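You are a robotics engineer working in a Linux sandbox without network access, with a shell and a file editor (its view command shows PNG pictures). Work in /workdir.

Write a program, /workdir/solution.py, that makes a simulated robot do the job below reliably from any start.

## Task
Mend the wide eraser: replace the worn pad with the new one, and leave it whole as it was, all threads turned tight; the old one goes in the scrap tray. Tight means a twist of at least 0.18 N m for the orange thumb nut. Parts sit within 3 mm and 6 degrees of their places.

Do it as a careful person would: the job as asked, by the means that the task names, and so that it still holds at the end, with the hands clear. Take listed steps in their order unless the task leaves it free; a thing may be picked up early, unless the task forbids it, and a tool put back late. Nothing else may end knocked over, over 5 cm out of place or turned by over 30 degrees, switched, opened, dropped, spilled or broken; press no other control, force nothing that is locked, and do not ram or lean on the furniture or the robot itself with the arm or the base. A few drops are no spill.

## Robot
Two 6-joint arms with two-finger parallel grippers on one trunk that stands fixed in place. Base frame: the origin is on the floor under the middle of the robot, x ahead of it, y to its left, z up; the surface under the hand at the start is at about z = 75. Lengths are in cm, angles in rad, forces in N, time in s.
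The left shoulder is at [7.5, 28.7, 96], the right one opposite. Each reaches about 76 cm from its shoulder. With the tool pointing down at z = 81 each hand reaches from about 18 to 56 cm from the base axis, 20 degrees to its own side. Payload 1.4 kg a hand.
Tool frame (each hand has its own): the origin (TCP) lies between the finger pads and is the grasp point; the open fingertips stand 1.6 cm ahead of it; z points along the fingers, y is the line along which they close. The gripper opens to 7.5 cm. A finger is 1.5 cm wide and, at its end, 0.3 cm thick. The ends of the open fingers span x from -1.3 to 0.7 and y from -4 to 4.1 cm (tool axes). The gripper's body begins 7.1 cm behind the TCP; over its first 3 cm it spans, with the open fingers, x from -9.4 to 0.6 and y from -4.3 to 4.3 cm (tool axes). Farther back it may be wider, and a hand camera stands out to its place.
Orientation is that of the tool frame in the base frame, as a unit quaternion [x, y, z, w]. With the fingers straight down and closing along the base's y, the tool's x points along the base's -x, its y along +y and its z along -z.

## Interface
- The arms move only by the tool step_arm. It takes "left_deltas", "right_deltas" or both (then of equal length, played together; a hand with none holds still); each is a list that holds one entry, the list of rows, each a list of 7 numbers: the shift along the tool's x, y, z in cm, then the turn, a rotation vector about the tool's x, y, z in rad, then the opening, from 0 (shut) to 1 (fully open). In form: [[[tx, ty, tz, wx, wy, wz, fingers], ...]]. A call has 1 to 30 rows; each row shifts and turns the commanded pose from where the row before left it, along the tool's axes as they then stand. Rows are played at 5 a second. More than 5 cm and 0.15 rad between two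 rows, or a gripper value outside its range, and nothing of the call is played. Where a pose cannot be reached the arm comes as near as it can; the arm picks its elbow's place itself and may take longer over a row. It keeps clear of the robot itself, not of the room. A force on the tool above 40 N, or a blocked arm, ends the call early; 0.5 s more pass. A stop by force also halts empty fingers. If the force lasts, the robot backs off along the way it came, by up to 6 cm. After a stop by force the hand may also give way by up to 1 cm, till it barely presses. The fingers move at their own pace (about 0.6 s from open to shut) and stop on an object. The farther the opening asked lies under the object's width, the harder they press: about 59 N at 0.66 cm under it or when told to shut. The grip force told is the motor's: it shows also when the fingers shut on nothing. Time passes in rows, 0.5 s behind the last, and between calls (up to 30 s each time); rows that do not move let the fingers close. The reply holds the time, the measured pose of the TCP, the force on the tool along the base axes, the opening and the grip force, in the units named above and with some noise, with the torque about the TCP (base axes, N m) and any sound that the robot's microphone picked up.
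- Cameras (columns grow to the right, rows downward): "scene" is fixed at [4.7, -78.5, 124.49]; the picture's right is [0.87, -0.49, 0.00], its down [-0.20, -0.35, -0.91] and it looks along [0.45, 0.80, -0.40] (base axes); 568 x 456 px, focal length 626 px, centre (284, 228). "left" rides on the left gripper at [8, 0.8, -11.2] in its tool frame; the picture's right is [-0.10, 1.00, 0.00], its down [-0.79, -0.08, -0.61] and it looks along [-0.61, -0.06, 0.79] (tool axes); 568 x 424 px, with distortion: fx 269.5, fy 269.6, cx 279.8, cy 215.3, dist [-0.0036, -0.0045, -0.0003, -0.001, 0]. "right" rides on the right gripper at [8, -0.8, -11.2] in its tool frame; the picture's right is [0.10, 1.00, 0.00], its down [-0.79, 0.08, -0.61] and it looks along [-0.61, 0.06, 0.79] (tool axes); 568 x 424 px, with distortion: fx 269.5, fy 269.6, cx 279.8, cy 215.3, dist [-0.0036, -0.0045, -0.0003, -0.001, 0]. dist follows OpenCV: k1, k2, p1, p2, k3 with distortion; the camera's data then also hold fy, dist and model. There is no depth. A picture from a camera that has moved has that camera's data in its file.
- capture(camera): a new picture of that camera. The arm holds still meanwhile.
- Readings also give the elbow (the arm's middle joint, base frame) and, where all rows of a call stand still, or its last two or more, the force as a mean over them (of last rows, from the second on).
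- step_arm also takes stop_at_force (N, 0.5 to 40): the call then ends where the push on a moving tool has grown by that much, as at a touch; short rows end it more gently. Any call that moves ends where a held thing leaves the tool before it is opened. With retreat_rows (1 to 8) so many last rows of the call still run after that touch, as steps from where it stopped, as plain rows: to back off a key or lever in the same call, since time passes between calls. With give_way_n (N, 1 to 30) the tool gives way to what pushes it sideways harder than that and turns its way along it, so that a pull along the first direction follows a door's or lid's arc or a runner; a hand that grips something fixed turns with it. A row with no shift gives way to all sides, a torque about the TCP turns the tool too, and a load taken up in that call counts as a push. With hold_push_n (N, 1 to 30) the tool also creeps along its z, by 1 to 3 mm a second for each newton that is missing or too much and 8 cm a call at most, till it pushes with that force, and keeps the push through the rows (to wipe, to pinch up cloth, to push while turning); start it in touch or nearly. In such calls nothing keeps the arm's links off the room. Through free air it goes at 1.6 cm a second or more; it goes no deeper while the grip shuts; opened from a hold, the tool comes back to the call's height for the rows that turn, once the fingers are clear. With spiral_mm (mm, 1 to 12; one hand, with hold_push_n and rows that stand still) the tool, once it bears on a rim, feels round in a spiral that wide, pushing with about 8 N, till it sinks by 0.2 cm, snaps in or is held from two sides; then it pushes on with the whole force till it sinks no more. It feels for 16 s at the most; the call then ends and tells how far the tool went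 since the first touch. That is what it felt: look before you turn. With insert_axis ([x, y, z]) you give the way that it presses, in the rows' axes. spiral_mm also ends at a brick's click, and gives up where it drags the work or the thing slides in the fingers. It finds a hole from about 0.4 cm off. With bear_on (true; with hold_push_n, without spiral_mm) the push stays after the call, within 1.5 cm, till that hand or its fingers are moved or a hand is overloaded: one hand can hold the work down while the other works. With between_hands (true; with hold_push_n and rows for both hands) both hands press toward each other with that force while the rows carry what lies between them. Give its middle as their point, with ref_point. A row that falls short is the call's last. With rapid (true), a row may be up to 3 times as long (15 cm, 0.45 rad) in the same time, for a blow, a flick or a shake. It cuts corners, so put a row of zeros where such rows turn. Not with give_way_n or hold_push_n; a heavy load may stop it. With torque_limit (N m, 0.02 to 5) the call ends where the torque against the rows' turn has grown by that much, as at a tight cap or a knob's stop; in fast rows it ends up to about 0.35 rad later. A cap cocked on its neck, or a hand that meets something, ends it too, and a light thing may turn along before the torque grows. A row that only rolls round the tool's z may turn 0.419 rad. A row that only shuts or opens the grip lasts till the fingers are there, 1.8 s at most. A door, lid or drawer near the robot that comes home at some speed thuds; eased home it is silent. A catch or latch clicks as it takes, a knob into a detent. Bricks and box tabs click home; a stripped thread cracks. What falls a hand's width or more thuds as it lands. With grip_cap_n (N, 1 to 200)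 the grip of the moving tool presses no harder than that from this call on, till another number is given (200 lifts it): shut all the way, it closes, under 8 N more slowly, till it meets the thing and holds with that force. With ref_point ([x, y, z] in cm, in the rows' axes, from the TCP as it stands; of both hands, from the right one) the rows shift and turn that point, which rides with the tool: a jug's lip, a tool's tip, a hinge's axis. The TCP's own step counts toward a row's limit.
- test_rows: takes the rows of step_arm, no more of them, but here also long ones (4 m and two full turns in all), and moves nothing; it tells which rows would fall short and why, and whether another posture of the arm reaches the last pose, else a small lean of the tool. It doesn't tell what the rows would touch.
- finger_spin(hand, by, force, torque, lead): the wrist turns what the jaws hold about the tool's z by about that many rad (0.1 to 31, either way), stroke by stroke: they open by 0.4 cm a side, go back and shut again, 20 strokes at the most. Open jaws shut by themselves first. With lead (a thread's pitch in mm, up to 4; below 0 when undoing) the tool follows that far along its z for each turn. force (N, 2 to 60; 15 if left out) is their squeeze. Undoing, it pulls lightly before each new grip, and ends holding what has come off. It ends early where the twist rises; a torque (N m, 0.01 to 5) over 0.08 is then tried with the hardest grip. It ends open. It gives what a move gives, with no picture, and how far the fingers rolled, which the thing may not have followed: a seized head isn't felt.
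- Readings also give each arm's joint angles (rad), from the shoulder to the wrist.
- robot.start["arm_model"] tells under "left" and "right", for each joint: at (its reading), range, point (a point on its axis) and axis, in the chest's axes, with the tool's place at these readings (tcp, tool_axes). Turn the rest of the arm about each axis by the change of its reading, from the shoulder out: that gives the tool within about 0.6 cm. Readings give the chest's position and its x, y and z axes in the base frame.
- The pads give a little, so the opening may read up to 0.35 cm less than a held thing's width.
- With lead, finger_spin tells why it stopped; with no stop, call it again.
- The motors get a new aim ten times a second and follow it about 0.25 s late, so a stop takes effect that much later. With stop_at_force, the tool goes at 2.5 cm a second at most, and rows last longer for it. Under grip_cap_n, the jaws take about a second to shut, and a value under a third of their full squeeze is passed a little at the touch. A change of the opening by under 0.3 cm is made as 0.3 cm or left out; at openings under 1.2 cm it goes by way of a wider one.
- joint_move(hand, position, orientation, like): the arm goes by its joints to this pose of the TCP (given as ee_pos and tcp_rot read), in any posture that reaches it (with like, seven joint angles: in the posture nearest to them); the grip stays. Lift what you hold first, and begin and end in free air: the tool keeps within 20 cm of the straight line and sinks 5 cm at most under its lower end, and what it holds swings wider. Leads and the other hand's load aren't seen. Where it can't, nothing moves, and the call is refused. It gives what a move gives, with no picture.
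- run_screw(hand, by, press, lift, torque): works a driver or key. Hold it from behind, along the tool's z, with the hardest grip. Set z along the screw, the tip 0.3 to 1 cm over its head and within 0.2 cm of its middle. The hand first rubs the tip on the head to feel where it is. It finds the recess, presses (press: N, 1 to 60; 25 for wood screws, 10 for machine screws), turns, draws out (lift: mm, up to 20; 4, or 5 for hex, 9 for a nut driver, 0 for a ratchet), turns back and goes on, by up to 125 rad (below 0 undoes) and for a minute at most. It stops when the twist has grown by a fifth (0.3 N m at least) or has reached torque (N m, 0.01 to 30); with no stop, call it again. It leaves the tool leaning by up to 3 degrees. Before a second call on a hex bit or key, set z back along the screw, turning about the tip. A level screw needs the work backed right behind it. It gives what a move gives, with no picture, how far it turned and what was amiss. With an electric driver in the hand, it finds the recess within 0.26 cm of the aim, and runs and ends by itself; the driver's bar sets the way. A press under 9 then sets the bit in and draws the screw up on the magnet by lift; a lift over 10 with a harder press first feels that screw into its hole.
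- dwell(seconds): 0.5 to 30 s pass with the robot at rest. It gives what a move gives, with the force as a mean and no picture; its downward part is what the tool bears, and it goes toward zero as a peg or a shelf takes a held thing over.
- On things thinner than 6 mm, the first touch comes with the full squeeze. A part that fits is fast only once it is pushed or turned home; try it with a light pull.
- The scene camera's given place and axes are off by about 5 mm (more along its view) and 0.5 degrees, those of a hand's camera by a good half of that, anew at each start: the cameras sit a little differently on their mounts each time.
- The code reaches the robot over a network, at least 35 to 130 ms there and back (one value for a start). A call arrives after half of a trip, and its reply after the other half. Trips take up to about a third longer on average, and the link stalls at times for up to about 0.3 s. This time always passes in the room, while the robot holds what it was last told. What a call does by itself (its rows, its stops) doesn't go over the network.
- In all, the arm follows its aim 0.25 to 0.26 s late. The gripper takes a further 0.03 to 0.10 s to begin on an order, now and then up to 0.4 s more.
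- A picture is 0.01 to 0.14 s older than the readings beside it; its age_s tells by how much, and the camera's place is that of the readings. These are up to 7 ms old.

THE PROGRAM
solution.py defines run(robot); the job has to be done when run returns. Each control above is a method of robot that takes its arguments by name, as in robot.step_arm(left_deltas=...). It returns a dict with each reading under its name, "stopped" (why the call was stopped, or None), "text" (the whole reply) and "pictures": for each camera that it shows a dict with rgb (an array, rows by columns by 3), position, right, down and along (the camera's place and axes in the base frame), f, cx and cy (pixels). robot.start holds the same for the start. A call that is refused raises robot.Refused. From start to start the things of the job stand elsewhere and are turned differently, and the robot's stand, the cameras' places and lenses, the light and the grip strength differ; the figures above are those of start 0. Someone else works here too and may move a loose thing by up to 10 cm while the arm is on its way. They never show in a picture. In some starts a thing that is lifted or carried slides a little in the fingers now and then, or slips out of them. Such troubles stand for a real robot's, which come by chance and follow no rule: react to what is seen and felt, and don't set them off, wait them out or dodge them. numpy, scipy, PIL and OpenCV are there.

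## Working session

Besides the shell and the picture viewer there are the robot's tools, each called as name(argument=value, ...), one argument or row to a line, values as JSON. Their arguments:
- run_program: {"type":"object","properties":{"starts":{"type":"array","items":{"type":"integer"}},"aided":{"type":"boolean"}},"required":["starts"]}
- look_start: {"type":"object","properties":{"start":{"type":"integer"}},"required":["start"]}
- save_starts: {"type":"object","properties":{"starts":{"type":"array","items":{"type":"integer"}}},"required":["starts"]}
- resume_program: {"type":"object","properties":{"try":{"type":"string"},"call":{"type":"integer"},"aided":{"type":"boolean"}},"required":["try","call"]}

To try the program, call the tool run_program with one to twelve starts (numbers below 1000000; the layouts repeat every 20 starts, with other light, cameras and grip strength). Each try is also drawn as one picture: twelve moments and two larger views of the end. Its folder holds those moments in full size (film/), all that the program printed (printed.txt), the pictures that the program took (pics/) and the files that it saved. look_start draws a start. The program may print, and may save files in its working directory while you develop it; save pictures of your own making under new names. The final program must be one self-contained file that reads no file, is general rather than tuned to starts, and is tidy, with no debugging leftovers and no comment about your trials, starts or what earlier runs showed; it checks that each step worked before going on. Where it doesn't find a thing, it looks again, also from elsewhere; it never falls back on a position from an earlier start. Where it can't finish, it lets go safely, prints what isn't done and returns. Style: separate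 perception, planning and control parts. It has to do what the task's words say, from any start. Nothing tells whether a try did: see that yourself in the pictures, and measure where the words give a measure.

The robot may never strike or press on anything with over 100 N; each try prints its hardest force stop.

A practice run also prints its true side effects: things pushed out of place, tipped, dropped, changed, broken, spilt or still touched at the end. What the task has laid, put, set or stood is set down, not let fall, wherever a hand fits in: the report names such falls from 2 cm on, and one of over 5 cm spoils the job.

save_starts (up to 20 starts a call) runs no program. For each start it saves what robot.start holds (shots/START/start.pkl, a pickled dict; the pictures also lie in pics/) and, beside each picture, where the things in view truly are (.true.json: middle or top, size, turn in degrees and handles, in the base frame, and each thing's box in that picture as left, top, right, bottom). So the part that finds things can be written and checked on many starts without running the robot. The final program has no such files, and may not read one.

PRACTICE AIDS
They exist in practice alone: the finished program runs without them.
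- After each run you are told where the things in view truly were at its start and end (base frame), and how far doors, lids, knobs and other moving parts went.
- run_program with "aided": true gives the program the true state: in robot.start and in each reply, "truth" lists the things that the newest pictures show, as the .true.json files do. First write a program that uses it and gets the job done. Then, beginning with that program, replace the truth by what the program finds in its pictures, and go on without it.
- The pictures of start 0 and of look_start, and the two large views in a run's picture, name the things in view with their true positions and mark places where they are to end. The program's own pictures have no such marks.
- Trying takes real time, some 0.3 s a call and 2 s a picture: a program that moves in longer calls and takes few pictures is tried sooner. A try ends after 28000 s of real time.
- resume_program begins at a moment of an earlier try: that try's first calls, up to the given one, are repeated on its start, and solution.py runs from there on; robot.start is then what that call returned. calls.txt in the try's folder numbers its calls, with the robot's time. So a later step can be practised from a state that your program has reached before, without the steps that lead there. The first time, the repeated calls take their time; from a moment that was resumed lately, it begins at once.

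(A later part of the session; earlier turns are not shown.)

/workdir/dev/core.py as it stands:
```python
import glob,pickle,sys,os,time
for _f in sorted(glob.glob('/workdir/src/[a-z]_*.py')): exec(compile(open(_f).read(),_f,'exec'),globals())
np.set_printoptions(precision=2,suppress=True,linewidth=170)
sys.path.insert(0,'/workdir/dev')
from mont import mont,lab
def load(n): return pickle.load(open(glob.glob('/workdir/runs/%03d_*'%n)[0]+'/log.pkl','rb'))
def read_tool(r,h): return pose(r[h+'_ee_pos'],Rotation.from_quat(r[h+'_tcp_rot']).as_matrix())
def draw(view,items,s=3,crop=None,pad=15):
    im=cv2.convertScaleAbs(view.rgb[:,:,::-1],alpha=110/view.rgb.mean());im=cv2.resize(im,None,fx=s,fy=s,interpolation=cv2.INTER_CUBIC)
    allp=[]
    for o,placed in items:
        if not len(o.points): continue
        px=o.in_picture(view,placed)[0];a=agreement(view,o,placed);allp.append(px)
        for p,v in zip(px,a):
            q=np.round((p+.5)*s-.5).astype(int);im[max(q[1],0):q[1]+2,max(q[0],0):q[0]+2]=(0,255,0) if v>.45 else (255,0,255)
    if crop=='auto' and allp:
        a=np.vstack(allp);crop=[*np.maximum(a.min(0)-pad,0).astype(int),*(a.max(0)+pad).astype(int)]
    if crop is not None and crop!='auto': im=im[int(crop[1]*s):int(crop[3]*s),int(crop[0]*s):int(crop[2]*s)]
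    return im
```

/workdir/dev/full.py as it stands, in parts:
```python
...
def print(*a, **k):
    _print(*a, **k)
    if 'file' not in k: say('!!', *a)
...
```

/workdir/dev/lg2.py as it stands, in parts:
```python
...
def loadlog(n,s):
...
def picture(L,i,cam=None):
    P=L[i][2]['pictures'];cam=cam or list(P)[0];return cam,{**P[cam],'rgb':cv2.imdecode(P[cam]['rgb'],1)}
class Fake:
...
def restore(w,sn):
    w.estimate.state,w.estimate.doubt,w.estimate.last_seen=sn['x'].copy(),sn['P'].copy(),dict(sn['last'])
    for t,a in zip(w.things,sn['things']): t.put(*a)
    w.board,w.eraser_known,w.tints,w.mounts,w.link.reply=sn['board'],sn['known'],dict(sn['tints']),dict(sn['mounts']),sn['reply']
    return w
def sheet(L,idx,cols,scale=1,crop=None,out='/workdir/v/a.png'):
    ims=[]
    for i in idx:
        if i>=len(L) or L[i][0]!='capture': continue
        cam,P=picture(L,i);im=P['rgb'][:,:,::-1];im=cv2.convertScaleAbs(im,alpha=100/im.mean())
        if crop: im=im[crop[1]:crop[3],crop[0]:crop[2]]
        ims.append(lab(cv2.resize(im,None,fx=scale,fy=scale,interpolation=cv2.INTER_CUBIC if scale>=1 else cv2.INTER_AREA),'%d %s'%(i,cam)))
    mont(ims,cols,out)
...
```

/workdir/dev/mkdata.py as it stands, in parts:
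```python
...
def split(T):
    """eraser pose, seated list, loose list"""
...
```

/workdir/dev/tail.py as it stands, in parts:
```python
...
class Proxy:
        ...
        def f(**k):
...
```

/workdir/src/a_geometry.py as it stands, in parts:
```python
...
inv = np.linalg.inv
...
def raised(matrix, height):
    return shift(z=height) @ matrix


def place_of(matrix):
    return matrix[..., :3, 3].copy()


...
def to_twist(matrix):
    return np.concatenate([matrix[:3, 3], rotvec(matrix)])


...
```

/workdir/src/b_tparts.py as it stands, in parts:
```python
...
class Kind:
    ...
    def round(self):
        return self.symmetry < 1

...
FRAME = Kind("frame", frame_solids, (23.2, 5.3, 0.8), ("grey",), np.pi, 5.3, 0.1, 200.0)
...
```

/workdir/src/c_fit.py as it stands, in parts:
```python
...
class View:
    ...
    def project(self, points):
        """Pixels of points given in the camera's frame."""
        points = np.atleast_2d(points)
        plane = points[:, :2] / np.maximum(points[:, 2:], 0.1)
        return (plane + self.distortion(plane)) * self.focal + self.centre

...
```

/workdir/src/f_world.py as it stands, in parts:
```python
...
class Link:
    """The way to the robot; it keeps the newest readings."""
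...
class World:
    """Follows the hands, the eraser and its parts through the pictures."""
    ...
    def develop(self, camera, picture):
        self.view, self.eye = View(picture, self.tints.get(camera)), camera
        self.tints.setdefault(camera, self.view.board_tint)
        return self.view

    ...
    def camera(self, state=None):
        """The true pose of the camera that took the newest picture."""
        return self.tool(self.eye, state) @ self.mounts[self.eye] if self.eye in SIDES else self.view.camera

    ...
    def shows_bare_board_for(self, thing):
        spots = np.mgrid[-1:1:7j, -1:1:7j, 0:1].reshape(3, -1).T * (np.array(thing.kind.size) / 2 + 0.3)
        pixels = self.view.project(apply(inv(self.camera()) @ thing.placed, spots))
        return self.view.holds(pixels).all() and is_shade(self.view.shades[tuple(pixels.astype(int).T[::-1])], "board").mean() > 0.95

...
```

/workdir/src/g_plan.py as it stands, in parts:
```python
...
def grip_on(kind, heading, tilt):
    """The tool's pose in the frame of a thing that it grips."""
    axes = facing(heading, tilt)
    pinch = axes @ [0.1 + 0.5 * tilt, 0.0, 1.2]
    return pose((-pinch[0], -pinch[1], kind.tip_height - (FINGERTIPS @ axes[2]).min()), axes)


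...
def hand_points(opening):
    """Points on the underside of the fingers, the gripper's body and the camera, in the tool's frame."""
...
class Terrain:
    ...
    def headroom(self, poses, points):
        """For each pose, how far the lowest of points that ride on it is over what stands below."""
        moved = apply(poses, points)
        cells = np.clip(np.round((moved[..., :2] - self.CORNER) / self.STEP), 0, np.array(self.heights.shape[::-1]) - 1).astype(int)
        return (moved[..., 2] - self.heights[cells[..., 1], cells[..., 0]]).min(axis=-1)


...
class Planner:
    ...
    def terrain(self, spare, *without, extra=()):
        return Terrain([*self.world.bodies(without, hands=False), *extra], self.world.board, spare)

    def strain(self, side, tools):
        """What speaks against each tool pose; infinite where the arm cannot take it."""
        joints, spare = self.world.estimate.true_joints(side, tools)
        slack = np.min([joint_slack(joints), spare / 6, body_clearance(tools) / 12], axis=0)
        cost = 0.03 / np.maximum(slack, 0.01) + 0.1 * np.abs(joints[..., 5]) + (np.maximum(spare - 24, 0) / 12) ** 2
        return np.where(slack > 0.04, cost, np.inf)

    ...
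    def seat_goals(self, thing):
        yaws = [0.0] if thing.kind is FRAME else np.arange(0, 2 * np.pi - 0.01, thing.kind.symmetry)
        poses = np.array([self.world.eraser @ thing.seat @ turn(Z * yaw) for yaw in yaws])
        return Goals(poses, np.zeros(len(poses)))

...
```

```bash
cd /workdir/src && cat b_tparts.py e_kinematics.py; cd ../dev; cat tail.py full.py lg2.py ev.py dry.py sub.py
```

```text
# ======================================================================================
# Perception: the things of the job, each with its origin in the middle of its underside
# ======================================================================================

BOARD_Z, BOARD_SIZE = 75.9, (76.0, 32.0)
STUD_X, STUD_TOP, PAD_PITCH = 10.0, 5.8, 4.7
PAD_SEAT, FRAME_SEAT, WASHER_SEAT, NUT_SEAT, NUT_FREE = 2.2, 2.6, 3.4, 4.2, 4.8
THREAD_PITCH = 0.1
TRAY_FLOOR = 0.4
FULL_OPENING = 7.5
POCKETS = (-PAD_PITCH, 0.0, PAD_PITCH)
STUDS = (-STUD_X, STUD_X)


def body_solids():
    pockets = [Box("blue", 4.1, 4.96, PAD_SEAT - 0.1, FRAME_SEAT, x) for x in POCKETS]
    label = Box("unknown", 9.4, 6.06, 0.0, 1.7)
    return [Box("blue", 23.55, 5.98, 0.1, PAD_SEAT, rounding=0.27), label,
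            Box("blue", 14.1, 5.5, PAD_SEAT - 0.1, FRAME_SEAT, hollows=pockets),
            *[Cylinder("blue", 0.9, PAD_SEAT, FRAME_SEAT, x) for x in STUDS],
            *[Cylinder("steel", 0.3, FRAME_SEAT, STUD_TOP - 0.07, x) for x in STUDS]]


def pad_solids(felt, x=0.0, z=0.0):
    return [Box("plate", 4.0, 4.8, z, z + 0.41, x), Bevelled(felt, 3.2, 3.79, z + 0.4, z + 3.07, 0.19, x)]


def frame_solids(x=0.0, z=0.0):
    windows = [Box("steel", 3.35, 3.95, z, z + 0.8, x + along) for along in POCKETS]
    holes = [Cylinder("steel", 0.39, z, z + 0.8, x + along) for along in STUDS]
    return [Box("steel", 23.24, 5.35, z, z + 0.8, x, hollows=windows + holes)]


def washer_solids(x=0.0, z=0.0):
    return [Cylinder("brass", 1.073, z, z + 0.79, x, [Cylinder("brass", 0.37, z, z + 0.79, x)])]


def nut_solids(x=0.0, z=0.0):
    return [Cylinder("orange", radius, z + foot, z + top, x, [Cylinder("orange", 0.3, z + foot, z + top, x)])
            for radius, foot, top in ((1.293, 0.44, 1.5), (0.95, 0.0, 0.44))]


def tray_solids():
    return [Box("red", 15.1, 13.0, 0.0, 3.0, rounding=0.35, hollows=[Box("red", 14.0, 12.0, TRAY_FLOOR, 3.0)])]


@dataclass(frozen=True)
class Kind:
    """What a thing looks like and how it is gripped."""
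    name: str
    build: object
    size: tuple
    shades: tuple
    symmetry: float
    across: float = 0.0
    tip_height: float = 0.0
    squeeze: float = 0.0
    crosswise: float = 0.0

    @functools.lru_cache(maxsize=None)
    def solids(self, *shifted):
        return self.build(*shifted)

    @property
    def round(self):
        return self.symmetry < 1

    def width_in(self, grip):
        return self.crosswise if self.crosswise and abs(grip[0, 1]) > 0.7 else self.across


BODY = Kind("eraser", body_solids, (23.6, 6.0, 2.6), ("blue", "orange", "worn"), np.pi)
TRAY = Kind("scrap tray", tray_solids, (15.0, 13.0, 3.0), ("red",), np.pi)
NEW_PAD = Kind("new pad", functools.partial(pad_solids, "felt"), (4.0, 4.8, 3.1), ("grey",), np.pi, 3.85, 1.1, 15.0, 3.27)
WORN_PAD = Kind("worn pad", functools.partial(pad_solids, "worn"), (4.0, 4.8, 3.1), ("worn", "grey"), np.pi, 3.85, 1.1, 15.0, 3.27)
FRAME = Kind("frame", frame_solids, (23.2, 5.3, 0.8), ("grey",), np.pi, 5.3, 0.1, 200.0)
WASHER = Kind("washer", washer_solids, (2.2, 2.2, 0.8), ("brass", "wood"), np.pi / 12, 2.2, 0.1, 20.0)
NUT = Kind("nut", nut_solids, (2.6, 2.6, 1.5), ("orange",), np.pi / 12, 2.6, 0.4, 25.0)

FINGER_EDGE = np.array([(0.72, 2.29, -5.05), (0.67, 1.51, -3.05), (0.64, 0.69, -0.95), (0.64, 0.49, 0.35),
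                        (0.64, 0.26, 1.53), (0.64, 0.0, 1.53), (-0.45, 0.0, 1.53), (-1.56, 0.0, 0.35),
                        (-2.80, 0.0, -1.55), (-3.88, 0.0, -3.25)])


def finger_outline(opening):
    """The fingers' silhouette as their own camera sees it, in the tool's frame."""
    edges = []
    for side in (1, -1):
        corners = (FINGER_EDGE + Y * opening / 2) * [1, side, 1]
        edges += [along_line(a, b, min(0.25, norm(b - a) / 3), 0.03) for a, b in zip(corners, corners[1:])]
    points, tangents = joined(edges)
    return Outline(points, tangents, np.full((len(points), 2), MATERIALS.index("finger")))


@functools.lru_cache(maxsize=None)
def gripper_solids(opening):
    """What a gripper hides, with a little to spare, in the tool's frame."""
    tip = [(0.75, -0.05, 1.7), (0.75, 0.38, 1.7), (-0.6, -0.05, 1.7), (-0.6, 0.38, 1.7), (-1.7, -0.05, 0.35),
           (0.75, -0.05, -1.0), (0.75, 0.8, -1.0), (-2.6, -0.05, -1.0)]
    wing = [(0.75, -0.05, -0.9), (0.75, 0.8, -0.9), (-2.5, -0.05, -0.9), (0.9, 2.5, -5.2), (1.0, 2.5, -6.4),
            (1.0, -0.05, -6.4), (-6.2, -0.05, -6.4)]
    fingers = [hull((np.array(corners) + Y * opening / 2) * [1, side, 1]) for corners in (tip, wing) for side in (1, -1)]
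    return [*fingers, Box("unknown", 10.6, 9.0, -24.0, -5.7, x=-4.3)]


# ======================================================================================
# Perception: where the hands truly are
# ======================================================================================

SIDES = {"left": 1, "right": -1}
JOINT_RANGE = np.array([[-2.583, 3.019], [-1.536, 2.059], [0.035, 3.054], [-1.536, 1.536],
                        [0.035, 3.107], [-2.059, 2.059]])
SHOULDER_OUT, UPPER_ARM, FOREARM, FOREARM_BEND, WRIST_LINK = 2.0, 26.4, 25.224, 0.2402, 7.4
WRIST_TO_TCP = np.array([4.4, 0.0, 16.63])


def arm_base(side):
    return np.array([6.0, 30.0 * SIDES[side], 96.0])


def arm_chain(side, joints):
    """The places of shoulder, elbow, forearm's end and wrist, and the tool's pose."""
    sign = SIDES[side]
    swivel = rot(Z * -sign * joints[0])
    pitches = np.cumsum(joints[1:4]) - [0, FOREARM_BEND, 0]
    links = [SHOULDER_OUT * X] + [length * np.array([np.sin(pitch), 0, np.cos(pitch)])
                                  for length, pitch in zip((UPPER_ARM, FOREARM, WRIST_LINK), pitches)]
    points = arm_base(side) + np.cumsum(links, axis=0) @ swivel.T
    axes = swivel @ rot(Y * pitches[2]) @ rot(X * sign * (np.pi / 2 - joints[4])) @ rot(Z * -sign * joints[5])
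    return points, pose(points[3] + axes @ WRIST_TO_TCP, axes)


def tool_at(side, joints):
    return arm_chain(side, joints)[1]


def joints_for(side, tool):
    """The joint angles for a tool pose or a stack of them, and the length that the arm has to spare."""
    sign = SIDES[side]
    wrist = place_of(tool) - tool[..., :3, :3] @ WRIST_TO_TCP - arm_base(side)
    outward = unit(wrist * [1, 1, 0])
    leftward = outward[..., [1, 0, 2]] * [-1, 1, 0]
    ahead, aside, along = (tool[..., :3, k] for k in range(3))
    pitch = np.arctan2(dot(along, outward), along[..., 2]) % (2 * np.pi)
    out = dot(wrist, outward) - SHOULDER_OUT - WRIST_LINK * np.sin(pitch)
    up = wrist[..., 2] - WRIST_LINK * np.cos(pitch)
    bend = np.arccos(np.clip((out ** 2 + up ** 2 - UPPER_ARM ** 2 - FOREARM ** 2) / (2 * UPPER_ARM * FOREARM), -1, 1))
    shoulder = np.arctan2(out, up) - np.arctan2(FOREARM * np.sin(bend), UPPER_ARM + FOREARM * np.cos(bend))
    elbow = bend + FOREARM_BEND
    level = np.cos(pitch)[..., None] * outward - np.sin(pitch)[..., None] * Z
    joints = [-sign * np.arctan2(outward[..., 1], outward[..., 0]), shoulder, elbow, pitch - shoulder - elbow,
              np.arccos(np.clip(-sign * dot(along, leftward), -1, 1)), sign * np.arctan2(dot(aside, level), dot(ahead, level))]
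    return np.stack(joints, axis=-1), UPPER_ARM + FOREARM - np.hypot(out, up)


class Estimate:
    """A Kalman filter for how each arm differs from its readings and for the eraser's place.

    An arm has joint offsets, sag at shoulder and elbow, a shift of its foot, and a small rest
    that holds only near the pose at which it was last seen."""

    ARM_DOUBT = np.array([0.02, 0.02, 0.025, 0.06, 0.05, 0.06, 0.012, 0.012, 1.2, 1.0, 0.6,
                          0.09, 0.09, 0.09, 0.003, 0.003, 0.002])
    OFFSETS, SAG, FOOT, REST = slice(0, 6), slice(6, 8), slice(8, 11), slice(11, 17)
    ERASER = slice(34, 37)

    def __init__(self):
        self.state = np.zeros(37)
        self.doubt = np.diag(np.square([*self.ARM_DOUBT, *self.ARM_DOUBT, 50.0, 50.0, 3.0]))
        self.last_seen = {}

    def restore(self, other):
        self.state, self.doubt = other.state.copy(), other.doubt.copy()

    def slots(self, side):
        return np.arange(17) + (0 if side == "left" else 17)

    def joint_errors(self, arm, joints):
        forearm = FOREARM * np.sin(joints[..., 1] + joints[..., 2] - FOREARM_BEND)
        levers = np.stack([UPPER_ARM * np.sin(joints[..., 1]) + forearm - 35, forearm - 24], axis=-1) / 35
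        return arm[self.OFFSETS] + (arm[self.SAG] * levers) @ np.eye(6)[1:3]

    def true_tool(self, side, reading, state=None):
        arm = (self.state if state is None else state)[self.slots(side)]
        joints = joints_for(side, reading)[0]
        return (pose(arm[self.FOOT]) @ tool_at(side, joints + self.joint_errors(arm, joints))
                @ from_twist(arm[self.REST]))

    def true_joints(self, side, tool):
        """The joint readings at which the tool is truly at a pose, and the arm's spare length."""
        arm = self.state[self.slots(side)]
        joints, spare = joints_for(side, pose(-arm[self.FOOT]) @ tool @ inv(from_twist(arm[self.REST])))
        return joints - self.joint_errors(arm, joints - self.joint_errors(arm, joints)), spare

    def eraser(self, state=None):
        x, y, yaw = (self.state if state is None else state)[self.ERASER]
        return flat(x, y, BOARD_Z, yaw)

    def set_eraser(self, placed, sideways, yaw):
        self.state[self.ERASER] = placed[0, 3], placed[1, 3], yaw_of(placed)
        self.doubt[self.ERASER, :] = self.doubt[:, self.ERASER] = 0
        self.loosen_eraser(sideways, yaw)

    def loosen_eraser(self, sideways, yaw):
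        self.doubt[self.ERASER, self.ERASER] += np.diag(np.square([sideways, sideways, yaw]))

    def age(self, side, reading):
        """Let the arm's small rest fade with the way that it has come since it was last seen."""
        way = to_twist(inv(self.last_seen.get(side, reading)) @ reading)
        self.last_seen[side] = reading
        kept = 0.97 * np.exp(-np.hypot(norm(way[:3]) / 15, norm(way[3:]) / 1.2) ** 1.5)
        rest = self.slots(side)[self.REST]
        self.state[rest] *= kept
        self.doubt[rest, :] *= kept
        self.doubt[:, rest] *= kept
        self.doubt[rest, rest] += (1 - kept ** 2) * self.ARM_DOUBT[self.REST] ** 2

    def linearise(self, predict):
        """A pose that follows from the state, with the slopes of its twist."""
        expected = predict(self.state)
        moved = inv(expected) @ np.array([predict(state) for state in self.state + 1e-6 * np.eye(len(self.state))])
        return expected, np.array([*place_of(moved).T, moved[:, 2, 1], moved[:, 0, 2], moved[:, 1, 0]]) / 1e-6

    def absorb(self, slopes, expected_doubt, change, remaining_doubt):
        gain = self.doubt @ slopes.T @ inv(expected_doubt)
        self.state = self.state + gain @ change
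        self.doubt = self.doubt - gain @ (expected_doubt - remaining_doubt) @ gain.T
        self.doubt = (self.doubt + self.doubt.T) / 2

    def tie_to_reading(self, side, reading):
        """Take in that the fingertips lie within some millimetres of where they are read."""
        expected, slopes = self.linearise(lambda state: self.true_tool(side, reading, state))
        slopes = slopes[:3]
        before = slopes @ self.doubt @ slopes.T
        after = inv(inv(before) + np.eye(3) / 0.6 ** 2)
        self.absorb(slopes, before, after @ place_of(inv(expected) @ reading) / 0.6 ** 2, after)


# ---------------------------------------------------------------- development tail
import os, pickle, sys, time, traceback
np.set_printoptions(precision=2, suppress=True, linewidth=200)
START = int(os.getcwd().split('start')[-1].split('_')[0]) if 'start' in os.getcwd() else -1
_LOG = None
def say(*a):
    print(*a, file=_LOG, flush=True)
class Proxy:
    def __init__(s, robot):
        global _LOG
        _LOG = open('log.txt', 'w')
        s._r = robot; s.start = robot.start; s.Refused = robot.Refused; s.f = open('log0.pkl', 'wb'); s.part = 0; s.n = -1; s.truth = robot.start.get('truth'); s.t = 0
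        s.keep('start', {}, robot.start)
    def keep(s, name, k, r):
        s.n += 1
        if s.f.tell() > 30e6: s.part += 1; s.f = open('log%d.pkl' % s.part, 'wb')
        q = dict(r)
        if 'pictures' in q:
            q['pictures'] = {c: {**P, 'rgb': cv2.imencode('.png', P['rgb'], [cv2.IMWRITE_PNG_COMPRESSION, 1])[1]} for c, P in r['pictures'].items()}
        pickle.dump((name, k, q), s.f); s.f.flush()
    def note(s, name, data):
        pickle.dump((name, s.n, data), s.f); s.f.flush()
    def __getattr__(s, name):
        def f(**k):
            r = getattr(s._r, name)(**k)
            if r.get('truth'): s.truth = r['truth']
            s.t = r.get('t', s.t)
            s.keep(name, k, r)
            if name != 'capture':
                notes = [l for l in r['text'].split('\n') if not l.startswith(('t:', 'chest', 'left_', 'right_', 'left joints', 'right joints'))]
                if notes and (name != 'test_rows' or 'short' in r['text']): say('  #%d %s:' % (s.n, name), ' | '.join(notes)[:400])
            return r
        return f
    def things(s, name): return [t for t in s.truth or () if t['name'] == name and 'centre' in t]
def snapshot(w):
    return dict(x=w.estimate.state.copy(), P=w.estimate.doubt.copy(), last=dict(w.estimate.last_seen), things=[(t.holder, t.placed, t.doubt) for t in w.things],
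                board=w.board, known=w.eraser_known, tints=dict(w.tints), mounts=dict(w.mounts),
                reply={k: v for k, v in w.link.reply.items() if k not in ('pictures', 'truth', 'arm_model')})
_study = World.study
def study(w, camera, picture):
    r = w.link.robot
    r.note('before', snapshot(w)); t0 = time.process_time(); w._fits = []
    _study(w, camera, picture)
    r.note('after', snapshot(w))
    b = r.things('wide eraser body'); E = w.eraser
    say('  #%d t%.0f look %s %s E %.2f %.2f %.1f' % (r.n, r.t, camera, w.eraser_in_view, E[0, 3], E[1, 3], np.degrees(yaw_of(E))),
        'true', b and (b[0]['centre'][:2], b[0]['yaw']), ' '.join(w._fits[:5]), 'cpu %.1f' % (time.process_time() - t0))
World.study = study
_match = World.match
def match(w, *a, **k):
    m = _match(w, *a, **k)
    getattr(w, '_fits', []).append('%.2f/%d' % (m.fit.score, m.fit.support))
    return m
World.match = match
NAMES = {'nut': 'orange thumb nut', 'washer': 'thick brass washer', 'frame': 'pad frame', 'new pad': 'new pad', 'worn pad': 'worn pad', 'scrap tray': 'scrap tray'}
def truth_of(w, thing):
    r = w.link.robot; T = r.things(NAMES[thing.kind.name]) + (r.things('outer felt pad') if thing.kind is NEW_PAD else [])
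    if not T or thing.placed is None: return None
    p = place_of(w.pose_of(thing)); t = min(T, key=lambda t: norm(np.array(t['centre'][:2]) - p[:2])); b = r.things('wide eraser body')
    s = 'true %s yaw %s tilt %s z %.1f' % (t['centre'][:2], t['yaw'], t['tilt'], t['foot_top_z'][0] - BOARD_Z)
    if b:
        y = np.radians(b[0]['yaw']); y = yaw_of(w.eraser) + wrap(y - yaw_of(w.eraser), np.pi)
        s += ' rel %s' % apply(inv(flat(*b[0]['centre'][:2], 0, y)), t['centre'])[0, :2]
    return s
def where(w, thing):
    if thing.placed is None: return 'nowhere'
    P = w.pose_of(thing); rel = inv(w.eraser) @ P
    return '%s est %s rel %s yaw %.1f tilt %.1f %s' % (thing.holder, place_of(P)[:2], place_of(rel), np.degrees(yaw_of(rel)), np.degrees(tilt_of(rel)), truth_of(w, thing))
def traced(cls, name, before=None, after=None):
    f = getattr(cls, name)
    def g(s, *a, **k):
        if before: say(before(s, *a, **k))
        r = f(s, *a, **k)
        if after:
            m = after(s, r, *a, **k)
            if m: say(m)
        return r
    setattr(cls, name, g)
def mv(m): return '%s tilt %.2f hd %.2f goal %s' % (m.side, np.arccos(-m.grip[2, 2]), heading_of(m.goal @ m.grip), place_of(m.goal))
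traced(Job, 'persist', lambda s, name, *a: '== #%d t%.0f %s' % (s.world.link.robot.n, s.world.link.robot.t, name))
traced(Handler, 'pick', lambda s, t, m: ' pick %s %s' % (t.kind.name, mv(m)), lambda s, r, t, m: ' picked o %.2f %s' % (s.arms[m.side].opening, where(s.world, t)))
traced(Handler, 'put', None, lambda s, r, t, *a: ' put %s' % where(s.world, t))
traced(Handler, 'insert', None, lambda s, r, t, *a: ' inserted')
traced(Handler, 'find', lambda s, t: ' find %s' % (t if t is BODY else t.kind).name)
traced(World, 'follow', None, lambda s, r, t: '   follow %s %s %s | %s' % (t.kind.name, r, ' '.join(s._fits[-3:]), where(s, t)))
traced(World, 'offset_from_seat', None, lambda s, r, t: '   offset %s %s %s %s' % (t.kind.name, s._fits[-1], None if r is None else to_twist(r), truth_of(s, t)))
traced(World, 'study', None, lambda s, r, c, p: s.held_by(c) and '     held %s' % where(s, s.held_by(c)))
traced(Spanner, 'choose_sweep', None, lambda s, r, *a: ' %s %.2f %.2f..%.2f' % (s.sweep.side, s.sweep.tilt, s.sweep.low, s.sweep.high))
traced(Spanner, 'turn_pressed', None, lambda s, r, a, b, p: '   pressed %.2f->%.2f twist %.3f T %.2f F %s' % (a, b, r, s.world.link.read(s.arm.side, 'torque')[2], s.world.link.read(s.arm.side, 'wrist_force')))
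traced(Spanner, 'tighten', None, lambda s, r, p: ' TWIST %.3f' % r[0])
traced(World, 'glimpse_yaw', None, lambda s, r, h: '   #%d glimpse %.1f %s true %s nuts %s' % (s.link.robot.n, np.degrees(r), s._fits[-1], [t['yaw'] for t in s.link.robot.things('wide eraser body')], [(t['yaw'], t['foot_top_z'][0]) for t in s.link.robot.things('orange thumb nut')]))
traced(World, 'lose', lambda s, t: '   LOSE %s %s' % (t.kind.name, where(s, t)))
traced(Arm, 'creep', None, lambda s, r, e, *a: '   #%d crept miss %s F %s' % (s.link.robot.n, place_of(s.tool) - place_of(e), s.link.read(s.side, 'wrist_force')))
_print = print
def print(*a, **k):
    _print(*a, **k)
    if 'file' not in k: say('!!', *a)
def run(robot):
    robot = Proxy(robot)
    try: Job(robot).run()
    except Exception: say(traceback.format_exc()); _print(traceback.format_exc()[-400:])
from lg import *
def loadlog(n,s):
    L=[];S={}
    for name in sorted(glob.glob('/workdir/runs/%03d_start%d/log*.pkl'%(n,s))):
        f=open(name,'rb')
        while True:
            try: e=pickle.load(f)
            except Exception: break
            if isinstance(e[1],int): S.setdefault((e[0],e[1]),[]).append(e[2])
            else: L.append(e)
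    return L,S
def picture(L,i,cam=None):
    P=L[i][2]['pictures'];cam=cam or list(P)[0];return cam,{**P[cam],'rgb':cv2.imdecode(P[cam]['rgb'],1)}
class Fake:
    def __init__(s,L): s.start={**L[0][2],'pictures':{c:picture(L,0,c)[1] for c in L[0][2]['pictures']}}
def restore(w,sn):
    w.estimate.state,w.estimate.doubt,w.estimate.last_seen=sn['x'].copy(),sn['P'].copy(),dict(sn['last'])
    for t,a in zip(w.things,sn['things']): t.put(*a)
    w.board,w.eraser_known,w.tints,w.mounts,w.link.reply=sn['board'],sn['known'],dict(sn['tints']),dict(sn['mounts']),sn['reply']
    return w
def sheet(L,idx,cols,scale=1,crop=None,out='/workdir/v/a.png'):
    ims=[]
    for i in idx:
        if i>=len(L) or L[i][0]!='capture': continue
        cam,P=picture(L,i);im=P['rgb'][:,:,::-1];im=cv2.convertScaleAbs(im,alpha=100/im.mean())
        if crop: im=im[crop[1]:crop[3],crop[0]:crop[2]]
        ims.append(lab(cv2.resize(im,None,fx=scale,fy=scale,interpolation=cv2.INTER_CUBIC if scale>=1 else cv2.INTER_AREA),'%d %s'%(i,cam)))
    mont(ims,cols,out)
def truths(L,i,name): return [t for t in L[i][2].get('truth',()) if t['name']==name and 'centre' in t]
from lg2 import *
ims=[]
for a in sys.argv[2:]:
    n,s,i=map(int,a.split(','));L,S=loadlog(n,s);w=World(Link(Fake(L)))
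    restore(w,S[('before',i)][0]);cam,P=picture(L,i)
    for t in w.things:
        if t.holder in SIDES and t.doubt is None: t.doubt=carried(IN_JAWS,inv(PINCH)@t.placed)
    w.study(cam,P);pe=inv(w.camera())@w.eraser;items=[(visible_outline(w.view,w.eraser_solids(),pe,w.hiding(BODY)),pe)]
    for t in w.things:
        if t.holder in ('board',cam): pl=inv(w.camera())@w.pose_of(t);items.append((visible_outline(w.view,t.kind.solids(),pl,w.hiding(t)),pl))
    ims.append(lab(draw(w.view,items,float(sys.argv[1]),crop=(0,0,568,320)),a))
mont(ims,1 if float(sys.argv[1])>2 else 2,'/workdir/v/a.png')
from plan import *
class Dry:
    class Refused(Exception): pass
    def __init__(s,start):
        s.start=start;s.T={h:read_tool(start,h) for h in SIDES};s.op={h:7.5 for h in SIDES};s.t=0;s.n=0;s.pics=0;s.job=None
    def reply(s):
        r=dict(stopped=None,text='',t=s.t)
        for h in SIDES: r[h+'_ee_pos']=place_of(s.T[h]);r[h+'_tcp_rot']=Rotation.from_matrix(s.T[h][:3,:3]).as_quat();r[h+'_opening']=s.op[h];r[h+'_torque']=[0,0,0];r[h+'_wrist_force']=[0,0,0]
        return r
    def step_arm(s,rapid=False,grip_cap_n=None,**k):
        (key,(rows,)),=k.items();h=key.split('_')[0];assert 1<=len(rows)<=30;s.n+=1;s.t+=.6+.2*len(rows)
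        for r in rows:
            m=3 if rapid else 1;assert norm(r[:3])<=5*m and norm(r[3:6])<=.15*m and 0<=r[6]<=1,r
            s.T[h]=s.T[h]@from_twist(np.array(r[:6]));w=s.job.world
            q=joints_for(h,s.T[h]);assert joint_slack(q[0])>-.03 and q[1]>-.3,(h,q)
            near=[t for t in w.things if t.holder and t.kind.across and norm(place_of(w.pose_of(t))+Z*.5-place_of(s.T[h]@PINCH))<4.5]
            t=w.held_by(h) or min(near,key=lambda t:norm(place_of(w.pose_of(t))+Z*(t.kind.tip_height+.5)-place_of(s.T[h]@PINCH)),default=None)
            s.op[h]=max(7.5*r[6],t.kind.width_in(inv(w.pose_of(t))@s.T[h])-.1 if t else 0)
        return s.reply()
    def test_rows(s,**k):
        (key,(rows,)),=k.items();assert len(rows)<=30;a=np.array(rows);assert norm(a[:,:3],axis=1).sum()<400 and norm(a[:,3:6],axis=1).sum()<12.5;s.n+=1
        return dict(text='every row is in reach')
def look(w,c): w.eye=c;w.eraser_in_view=True;w.link.robot.pics+=1
World.look=look;World.follow=lambda w,t:True;World.map_board=lambda w:None;World.offset_from_seat=lambda w,t:np.eye(4)
World.glimpse_yaw=lambda w,h:0.
_tp=Spanner.turn_pressed
def tp(s,a,b,p):
    _tp(s,a,b,p);s.acc=getattr(s,'acc',0)+a-b;return .05+max(0,s.acc-6.3)*.5
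Spanner.turn_pressed=tp
for n in map(int,sys.argv[1:]):
    w=truthworld(n);r=Dry(w.link.robot.start);t0=time.time();j=Job(r);r.job=j;w.link=j.world.link;j.world.__dict__.update(w.__dict__);j.run();print(n,'t %.0f calls %d pics %d cpu %.0f'%(r.t,r.n,r.pics,time.time()-t0),flush=True)
def sub(p,a,b):
    p='/workdir/src/'+p;s=open(p).read();assert s.count(a)==1,(p,a,s.count(a));open(p,'w').write(s.replace(a,b))
```

```bash
cd /workdir/runs/019_start0 && grep -n "== \|!!\|LOSE" log.txt | cut -c1-220 | tail -50; grep -n "put on the frame" -A45 log.txt | cut -c1-230 | head -70; cat /workdir/dev/plan.py /workdir/dev/lg.py
```

```text
1:== #0 t0 find the eraser, the new pad and the tray
13:== #11 t17 undo the first nut
39:== #73 t142 take off the first nut
57:== #93 t170 undo the second nut
81:== #151 t292 take off the second nut
98:== #169 t316 take off the second washer
115:== #187 t339 take off the first washer
132:== #206 t368 take off the frame
147:   LOSE nut board est [46.8  12.78] rel [-16.27   0.98   0.  ] yaw -31.4 tilt 0.0 true [46.6, 12.9] yaw 143.0 tilt 0 z 0.0 rel [-16.29   0.91]
151:== #227 t404 put the worn pad in the scrap tray
172:== #251 t451 seat the new pad
206:== #284 t493 check the outer pads
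209:== #284 t493 put on the frame
211:   LOSE nut board est [46.85 12.77] rel [-16.23   0.98   0.  ] yaw 84.0 tilt 0.0 true [46.6, 12.9] yaw 143.0 tilt 0 z 0.0 rel [-16.29   0.91]
236:!! While trying to put on the frame: no hand can bring the frame to its place.
237:!! While trying to put on the frame: no hand can bring the frame to its place.
238:!! While trying to put on the frame: no hand can bring the frame to its place.
239:!! While trying to put on the frame: no hand can bring the frame to its place.
240:!! While trying to put on the frame: no hand can bring the frame to its place.
241:!! While trying to put on the frame: no hand can bring the frame to its place.
242:!! While trying to put on the frame: no hand can bring the frame to its place.
243:== #309 t538 take the left hand away
244:== #309 t538 set down the frame
251:== #317 t550 take the right hand away
252:!! Not done: put on the frame; put on the first washer; put on the second washer; put on the second nut; tighten the second nut; put on the first nut; tighten the first nut; check the mended eraser
209:== #284 t493 put on the frame
210- pick frame right tilt 0.00 hd 1.68 goal [47.7  -3.46 78.5 ]
211-   LOSE nut board est [46.85 12.77] rel [-16.23   0.98   0.  ] yaw 84.0 tilt 0.0 true [46.6, 12.9] yaw 143.0 tilt 0 z 0.0 rel [-16.29   0.91]
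212-  #290 t506 look right True E 47.61 -3.47 -83.9 true ([47.4, -3.4], -84.0) 0.51/399 0.51/400 cpu 1.1
213-   follow frame True 0.51/399 0.51/400 0.82/335 | board est [39.74 -3.47] rel [-0.84 -7.82  0.  ] yaw 0.1 tilt 0.0 true [39.5, -3.5] yaw -84.0 tilt 0 z 0.0 rel [-0.73 -7.87]
214-  #292 t510 look right True E 47.61 -3.46 -83.9 true ([47.4, -3.4], -84.0) 0.50/186 0.50/185 cpu 0.8
215-   follow frame True 0.50/186 0.50/185 0.77/285 | board est [39.74 -3.47] rel [-0.83 -7.82  0.  ] yaw -0.0 tilt 0.0 true [39.5, -3.5] yaw -84.0 tilt 0 z 0.0 rel [-0.73 -7.87]
216-  #294 t513 look right True E 47.62 -3.49 -83.9 true ([47.4, -3.4], -84.0) 0.49/181 0.50/180 cpu 0.8
217-   follow frame True 0.49/181 0.50/180 0.77/286 | board est [39.76 -3.49] rel [-0.84 -7.81  0.  ] yaw -0.2 tilt 0.0 true [39.5, -3.5] yaw -84.0 tilt 0 z 0.0 rel [-0.73 -7.87]
218-  #296 t515 look right True E 47.63 -3.52 -83.9 true ([47.4, -3.4], -84.0) 0.48/184 0.49/184 cpu 0.8
219-   follow frame True 0.48/184 0.49/184 0.78/283 | board est [39.78 -3.51] rel [-0.84 -7.8   0.  ] yaw -0.2 tilt 0.0 true [39.5, -3.5] yaw -84.0 tilt 0 z 0.0 rel [-0.73 -7.87]
220-  #298 t518 look right True E 47.63 -3.52 -83.9 true ([47.4, -3.4], -84.0) 0.48/216 0.49/216 cpu 0.9
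221-     held right est [39.62 -3.52] rel [-0.85 -7.97 -0.  ] yaw -0.2 tilt 0.3 true [39.3, -3.5] yaw -84.0 tilt 0 z 0.0 rel [-0.75 -8.07]
222-   #299 crept miss [-0.17 -0.12 -0.81] F [0.7, 0.6, -2.2]
223-  #300 t521 look right True E 47.64 -3.48 -84.1 true ([47.4, -3.4], -84.0) 0.52/240 0.52/240 cpu 0.8
224-     held right est [39.43 -3.65] rel [-0.68 -8.18  0.66] yaw 0.0 tilt 0.9 true [39.2, -3.7] yaw -84.0 tilt 1 z 0.5 rel [-0.56 -8.19]
225- picked o 5.25 right est [39.43 -3.65] rel [-0.68 -8.18  0.66] yaw 0.0 tilt 0.9 true [39.2, -3.7] yaw -84.0 tilt 1 z 0.5 rel [-0.56 -8.19]
226- find nut
227-  #303 t527 look right True E 47.66 -3.45 -84.1 true ([47.4, -3.4], -84.0) 0.54/302 0.54/302 cpu 0.9
228-     held right est [43.47  9.02] rel [-12.83  -2.89   7.59] yaw -49.9 tilt 21.4 true [43.0, 8.9] yaw -133.0 tilt 21 z 3.3 rel [-12.69  -3.09]
229-   follow nut False 0.54/302 0.54/302 | None est [46.85 12.77] rel [-16.22   0.86   0.  ] yaw 84.2 tilt 0.0 true [46.6, 12.8] yaw 143.0 tilt 0 z 0.0 rel [-16.19   0.9 ]
230-  #306 t533 look right True E 47.65 -3.45 -84.1 true ([47.4, -3.4], -84.0) 0.60/637 cpu 0.5
231-     held right est [34.07  3.77] rel [ -8.57 -12.77  15.81] yaw -45.7 tilt 12.1 true [33.6, 3.7] yaw -129.0 tilt 12 z 13.3 rel [ -8.5  -12.98]
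232-   follow nut False 0.60/637 | None est [46.85 12.77] rel [-16.21   0.87   0.  ] yaw 84.2 tilt 0.0 true [46.6, 12.8] yaw 143.0 tilt 0 z 0.0 rel [-16.19   0.9 ]
233-  #309 t538 look right True E 47.65 -3.47 -84.1 true ([47.4, -3.4], -84.0) 0.70/514 cpu 0.4
234-     held right est [31.46  8.32] rel [-13.39 -14.9   16.34] yaw -91.5 tilt 12.3 true [31.0, 8.3] yaw -175.0 tilt 12 z 13.7 rel [-13.35 -15.09]
235-   follow nut True 0.89/82 0.89/82 0.89/82 | board est [47.06 12.9 ] rel [-16.34   1.09   0.  ] yaw 84.1 tilt 0.0 true [46.6, 12.8] yaw 143.0 tilt 0 z 0.0 rel [-16.19   0.9 ]
236:!! While trying to put on the frame: no hand can bring the frame to its place.
237:!! While trying to put on the frame: no hand can bring the frame to its place.
238:!! While trying to put on the frame: no hand can bring the frame to its place.
239:!! While trying to put on the frame: no hand can bring the frame to its place.
240:!! While trying to put on the frame: no hand can bring the frame to its place.
241:!! While trying to put on the frame: no hand can bring the frame to its place.
242:!! While trying to put on the frame: no hand can bring the frame to its place.
243-== #309 t538 take the left hand away
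244-== #309 t538 set down the frame
245-  #313 t545 look right True E 47.68 -3.46 -84.1 true ([47.4, -3.4], -84.0) 0.58/164 cpu 0.2
246-     held right est [33.46  0.33] rel [ -5.23 -13.75   1.55] yaw -143.0 tilt 0.5 true [33.3, 0.3] yaw 133.0 tilt 1 z 1.4 rel [ -5.15 -13.64]
247-   #314 crept miss [0.15 0.14 0.54] F [0.8, 0.7, 0.2]
248-  #317 t550 look right True E 47.68 -3.46 -84.2 true ([47.4, -3.4], -84.0) 0.71/134 cpu 0.1
249-   follow frame True 0.71/134 0.81/346 | board est [33.74  0.37] rel [ -5.22 -13.46   0.  ] yaw -142.9 tilt 0.0 true [33.5, 0.3] yaw 133.0 tilt 0 z 0.0 rel [ -5.13 -13.44]
250- put board est [33.74  0.37] rel [ -5.22 -13.46   0.  ] yaw -142.9 tilt 0.0 true [33.5, 0.3] yaw 133.0 tilt 0 z 0.0 rel [ -5.13 -13.44]
251-== #317 t550 take the right hand away
252:!! Not done: put on the frame; put on the first washer; put on the second washer; put on the second nut; tighten the second nut; put on the first nut; tighten the first nut; check the mended eraser
from core import *
import pickle,json
class R: pass
def truthworld(s):
    r=R();r.start=pickle.load(open('/workdir/shots/%d/start.pkl'%s,'rb'));w=World(Link(r));T={}
    for f in glob.glob('/workdir/shots/%d/pics/*.true.json'%s):
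        d=json.load(open(f))
        for t in (d if isinstance(d,list) else d['things']):
            if 'centre' in t: T[t['name']]=t
    P=lambda n:flat(*T[n]['centre'][:2],BOARD_Z,np.radians(T[n]['yaw']))
    w.estimate.state[:]=0;w.estimate.set_eraser(P('wide eraser body'),.1,.01);w.eraser_known=True
    w.board=P('mending board');w.tray.put('board',P('scrap tray'));w.new_pad.put('board',P('new pad'));return w
if __name__=='__main__':
  for s in map(int,sys.argv[1:]):
    w=truthworld(s);pl=Planner(w);t0=time.time();out=[]
    pl.reserve_for(w.frame);out.append('res%d'%len(pl.reserved))
    def d(m): return '%s%.2f'%(m.side[0].upper(),np.arccos(-m.grip[2,2]))
    def bring(t,gf,tag):
        for _ in range(3):
            g=gf(t);ms=pl.moves(t,g)
            if ms: out.append(tag+d(ms[0]));return ms[0]
            ms=pl.moves(t,pl.relay_goals(t,g))
            if not ms: break
            out.append('relay'+d(ms[0]));t.put('board',ms[0].goal)
        out.append(tag+'NONE!!')
    def park(t,tag):
        m=bring(t,pl.parking_goals,tag)
        if m: t.put('board',m.goal)
    for n,wa in zip(w.nuts,w.washers):
        sw=pl.sweeps(n);out.append('[%s %.2f %.1f]'%(sw[0].side[0],sw[0].tilt,sw[0].high-sw[0].low) if sw else '[NONE!!]');n.placed=raised(n.placed,.6);park(n,'n');park(wa,'w')
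    park(w.frame,'f');m=bring(w.worn_pad,lambda _:pl.tray_goals(),'o')
    if m: w.worn_pad.put('board',m.goal)
    for t,tag in((w.new_pad,'p'),(w.frame,'f'),(w.washers[1],'w'),(w.nuts[1],'n'),(w.washers[0],'w'),(w.nuts[0],'n')):
        bring(t,pl.seat_goals,tag);t.seated()
    print(s,' '.join(out),'%.0fs'%(time.time()-t0),flush=True)
from core import *
def loadrun(n,s): return pickle.load(open('/workdir/runs/%03d_start%d/log.pkl'%(n,s),'rb'))
def pic(L,i):
    (cam,P),=L[i][2]['pictures'].items();return cam,P
def sheet(L,idx,cols,scale=1,crop=None,out='/workdir/v/a.png'):
    ims=[]
    for i in idx:
        if L[i][0]!='capture': continue
        cam,P=pic(L,i);im=P['rgb'][:,:,::-1];im=cv2.convertScaleAbs(im,alpha=100/im.mean())
        if crop: im=im[crop[1]:crop[3],crop[0]:crop[2]]
        ims.append(lab(cv2.resize(im,None,fx=scale,fy=scale,interpolation=cv2.INTER_CUBIC),'%d %s'%(i,cam)))
    mont(ims,cols,out)
def jac(h,q):
    T=tool_at(h,q);J=[]
    for e in np.eye(6)*1e-5:
        N=tool_at(h,q+e);J.append([*(place_of(N)-place_of(T))/100,*rotvec(N[:3,:3]@T[:3,:3].T)])
    return np.array(J).T/1e-5
def scatter(sets,title='',w=420,h=320,line=False):
    im=np.full((h,w,3),255,np.uint8);a=np.vstack([s for s in sets if len(s)]);lo,hi=a.min(0),a.max(0);hi=hi+1e-9
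    f=lambda p:(int(8+(p[0]-lo[0])/(hi[0]-lo[0])*(w-16)),int(h-8-(p[1]-lo[1])/(hi[1]-lo[1])*(h-36)))
    cv2.line(im,f((0,lo[1])),f((0,hi[1])),(200,200,200));cv2.line(im,f((lo[0],0)),f((hi[0],0)),(200,200,200))
    C=[(255,0,0),(0,150,0),(0,0,255),(0,160,200),(200,0,200),(200,200,0),(0,0,0),(120,120,120)]
    for k,s in enumerate(sets):
        for i,p in enumerate(s):
            cv2.circle(im,f(p),1,C[k%8],-1)
            if line and i: cv2.line(im,f(s[i-1]),f(p),C[k%8])
    cv2.putText(im,'%s x %.3g..%.3g y %.3g..%.3g'%(title,lo[0],hi[0],lo[1],hi[1]),(3,14),0,.42,(0,0,0));return im
PAL=np.array([(90,130,60),(170,170,170),(200,60,160),(80,170,190),(255,80,0),(0,120,255),(0,230,230),(0,0,220),(0,0,0)],np.uint8)
```

```bash
cd /workdir/dev && cat > u1.py <<'E'
from lg2 import *
L,S=loadlog(19,0);w=World(Link(Fake(L)));restore(w,S[('after',309)][0]);pl=Planner(w);f=w.frame
g=pl.seat_goals(f);T=g.poses@inv(f.placed);ter=pl.terrain(.35,f)
print(to_twist(inv(grip_on(FRAME,np.pi,0))@inv(f.placed)),inv(f.placed))
print(pl.strain('right',T),pl.strain('right',raised(T,4.5)),[ter.headroom(T,hand_points(o)) for o in (5.3,7.4)])
for i in (224,225,226,227,290):
    if ('before',i) in S:
        restore(w,S[('before',i)][0]);cam,P=picture(L,i);w.develop(cam,P)
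        for n in w.nuts: p=place_of(inv(w.camera())@n.placed);print(i,cam,n.holder,p,w.view.project(p),w.shows_bare_board_for(n))
sheet(L,[224,290,303,306],2)
E
./py u1.py
```

```text
[-0.14 -0.02  0.03 -0.    0.01 -0.  ] [[ 1.    0.    0.01 -0.24]
 [ 0.   -1.   -0.    0.02]
 [ 0.01  0.   -1.    1.64]
 [ 0.    0.    0.    1.  ]]
[0.26] [inf] [array([0.05]), array([2.66])]
227 right board [-10.     7.42  27.51] [[181.27 287.46]] True
227 right board [  7.9  -14.07  10.7 ] [[ 471.26 -128.7 ]] False
290 right board [-9.97  7.43 27.83] [[182.73 286.74]] True
290 right board [  7.88 -14.09  10.98] [[ 466.48 -121.11]] False
```

View /workdir/v/a.png

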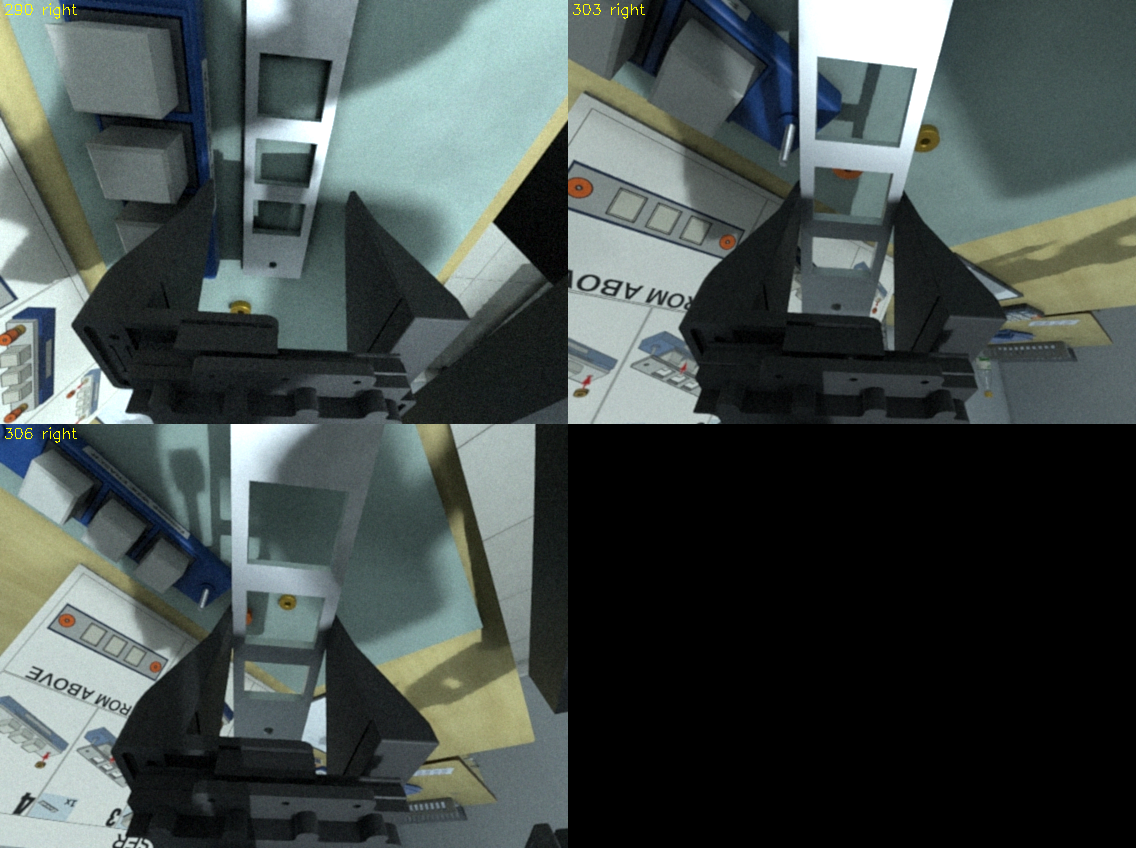

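```bash
cd /workdir/runs/019_start1 && ls; grep -n "step_arm:\|!!\| find " log.txt | cut -c1-330 | head -24; cd /workdir/dev; cat > u2.py <<'E'
from lg2 import *
L,S=loadlog(19,1)
for i in range(len(L)):
    if L[i][0]=='step_arm' and i>250:
        r=L[i][2];h=[k for k in L[i][1] if k.endswith('deltas')][0].split('_')[0]
        if r[h+'_ee_pos'][2]>88: print(i,h,r[h+'_ee_pos'],np.round(r[h+'_joint angles'],2),r[h+'_elbow'],r['stopped'])
E
./py u2.py | head -30
```

```text
calls.txt
film
film.png
log.txt
log0.pkl
log1.pkl
pics
printed.txt
solution.py
1:== #0 t0 find the eraser, the new pad and the tray
7: find new pad
10: find scrap tray
220:!! While trying to put on the frame: the eraser is not where it was.
221: find eraser
230:  #299 step_arm: the right upper arm leant on something, up to 5 N
233:  #303 step_arm: right hand out of reach, approached as far as the arm can: row 2 (row 2: the arm would meet the robot's body; short by 1.1 cm and 0.0 rad)
234:  #304 step_arm: right hand out of reach, approached as far as the arm can: row 1 (row 1: the arm would meet the robot's body; short by 1.5 cm and 0.0 rad)
235:!! While trying to put on the frame: the right hand cannot reach where it should.
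240:!! While trying to put on the frame: no hand can bring the frame to its place.
245:!! While trying to put on the frame: no hand can bring the frame to its place.
250:!! While trying to put on the frame: no hand can bring the frame to its place.
255:!! While trying to put on the frame: no hand can bring the frame to its place.
260:!! While trying to put on the frame: no hand can bring the frame to its place.
263:  #325 step_arm: right hand out of reach, approached as far as the arm can: row 1 (row 1: the arm would meet the robot's body; short by 0.4 cm and 0.0 rad)
266:!! Not done: put on the frame; put on the first washer; put on the second washer; put on the second nut; tighten the second nut; put on the first nut; tighten the first nut; check the mended eraser
293 right [32.05, -9.0, 95.07] [0.66 0.39 0.   1.47 1.25 1.53 0.  ] [15.5, -22.7, 120.4] None
296 right [31.28, -6.42, 95.29] [0.64 0.38 0.   1.48 1.26 1.54 0.78] [15.4, -22.92, 120.5] None
299 right [19.56, -26.15, 95.54] [ 0.19 -0.46  0.    2.26  1.22  1.49 -0.02] [-3.41, -31.8, 119.7] None
303 right [19.87, -26.07, 93.88] [ 0.19 -0.46  0.    2.33  1.14  1.49 -0.02] [-3.49, -31.91, 119.7] None
304 right [19.87, -26.07, 93.88] [ 0.19 -0.46  0.    2.33  1.14  1.49 -0.02] [-3.49, -31.91, 119.7] None
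325 right [19.87, -26.07, 93.88] [ 0.19 -0.46  0.    2.33  1.14  1.49 -0.02] [-3.49, -31.91, 119.7] None
326 right [18.08, -26.81, 93.75] [ 0.19 -0.46  0.    2.34  1.21  1.51 -0.04] [-3.49, -31.8, 119.7] None
327 right [16.18, -27.56, 98.0] [ 0.19 -0.45  0.    2.18  1.45  1.53 -0.06] [-3.29, -31.78, 119.79] None
328 right [21.75, -40.21, 99.92] [-0.49 -0.12  0.    1.87  1.43  1.61 -0.19] [4.9, -29.39, 122.18] None
```

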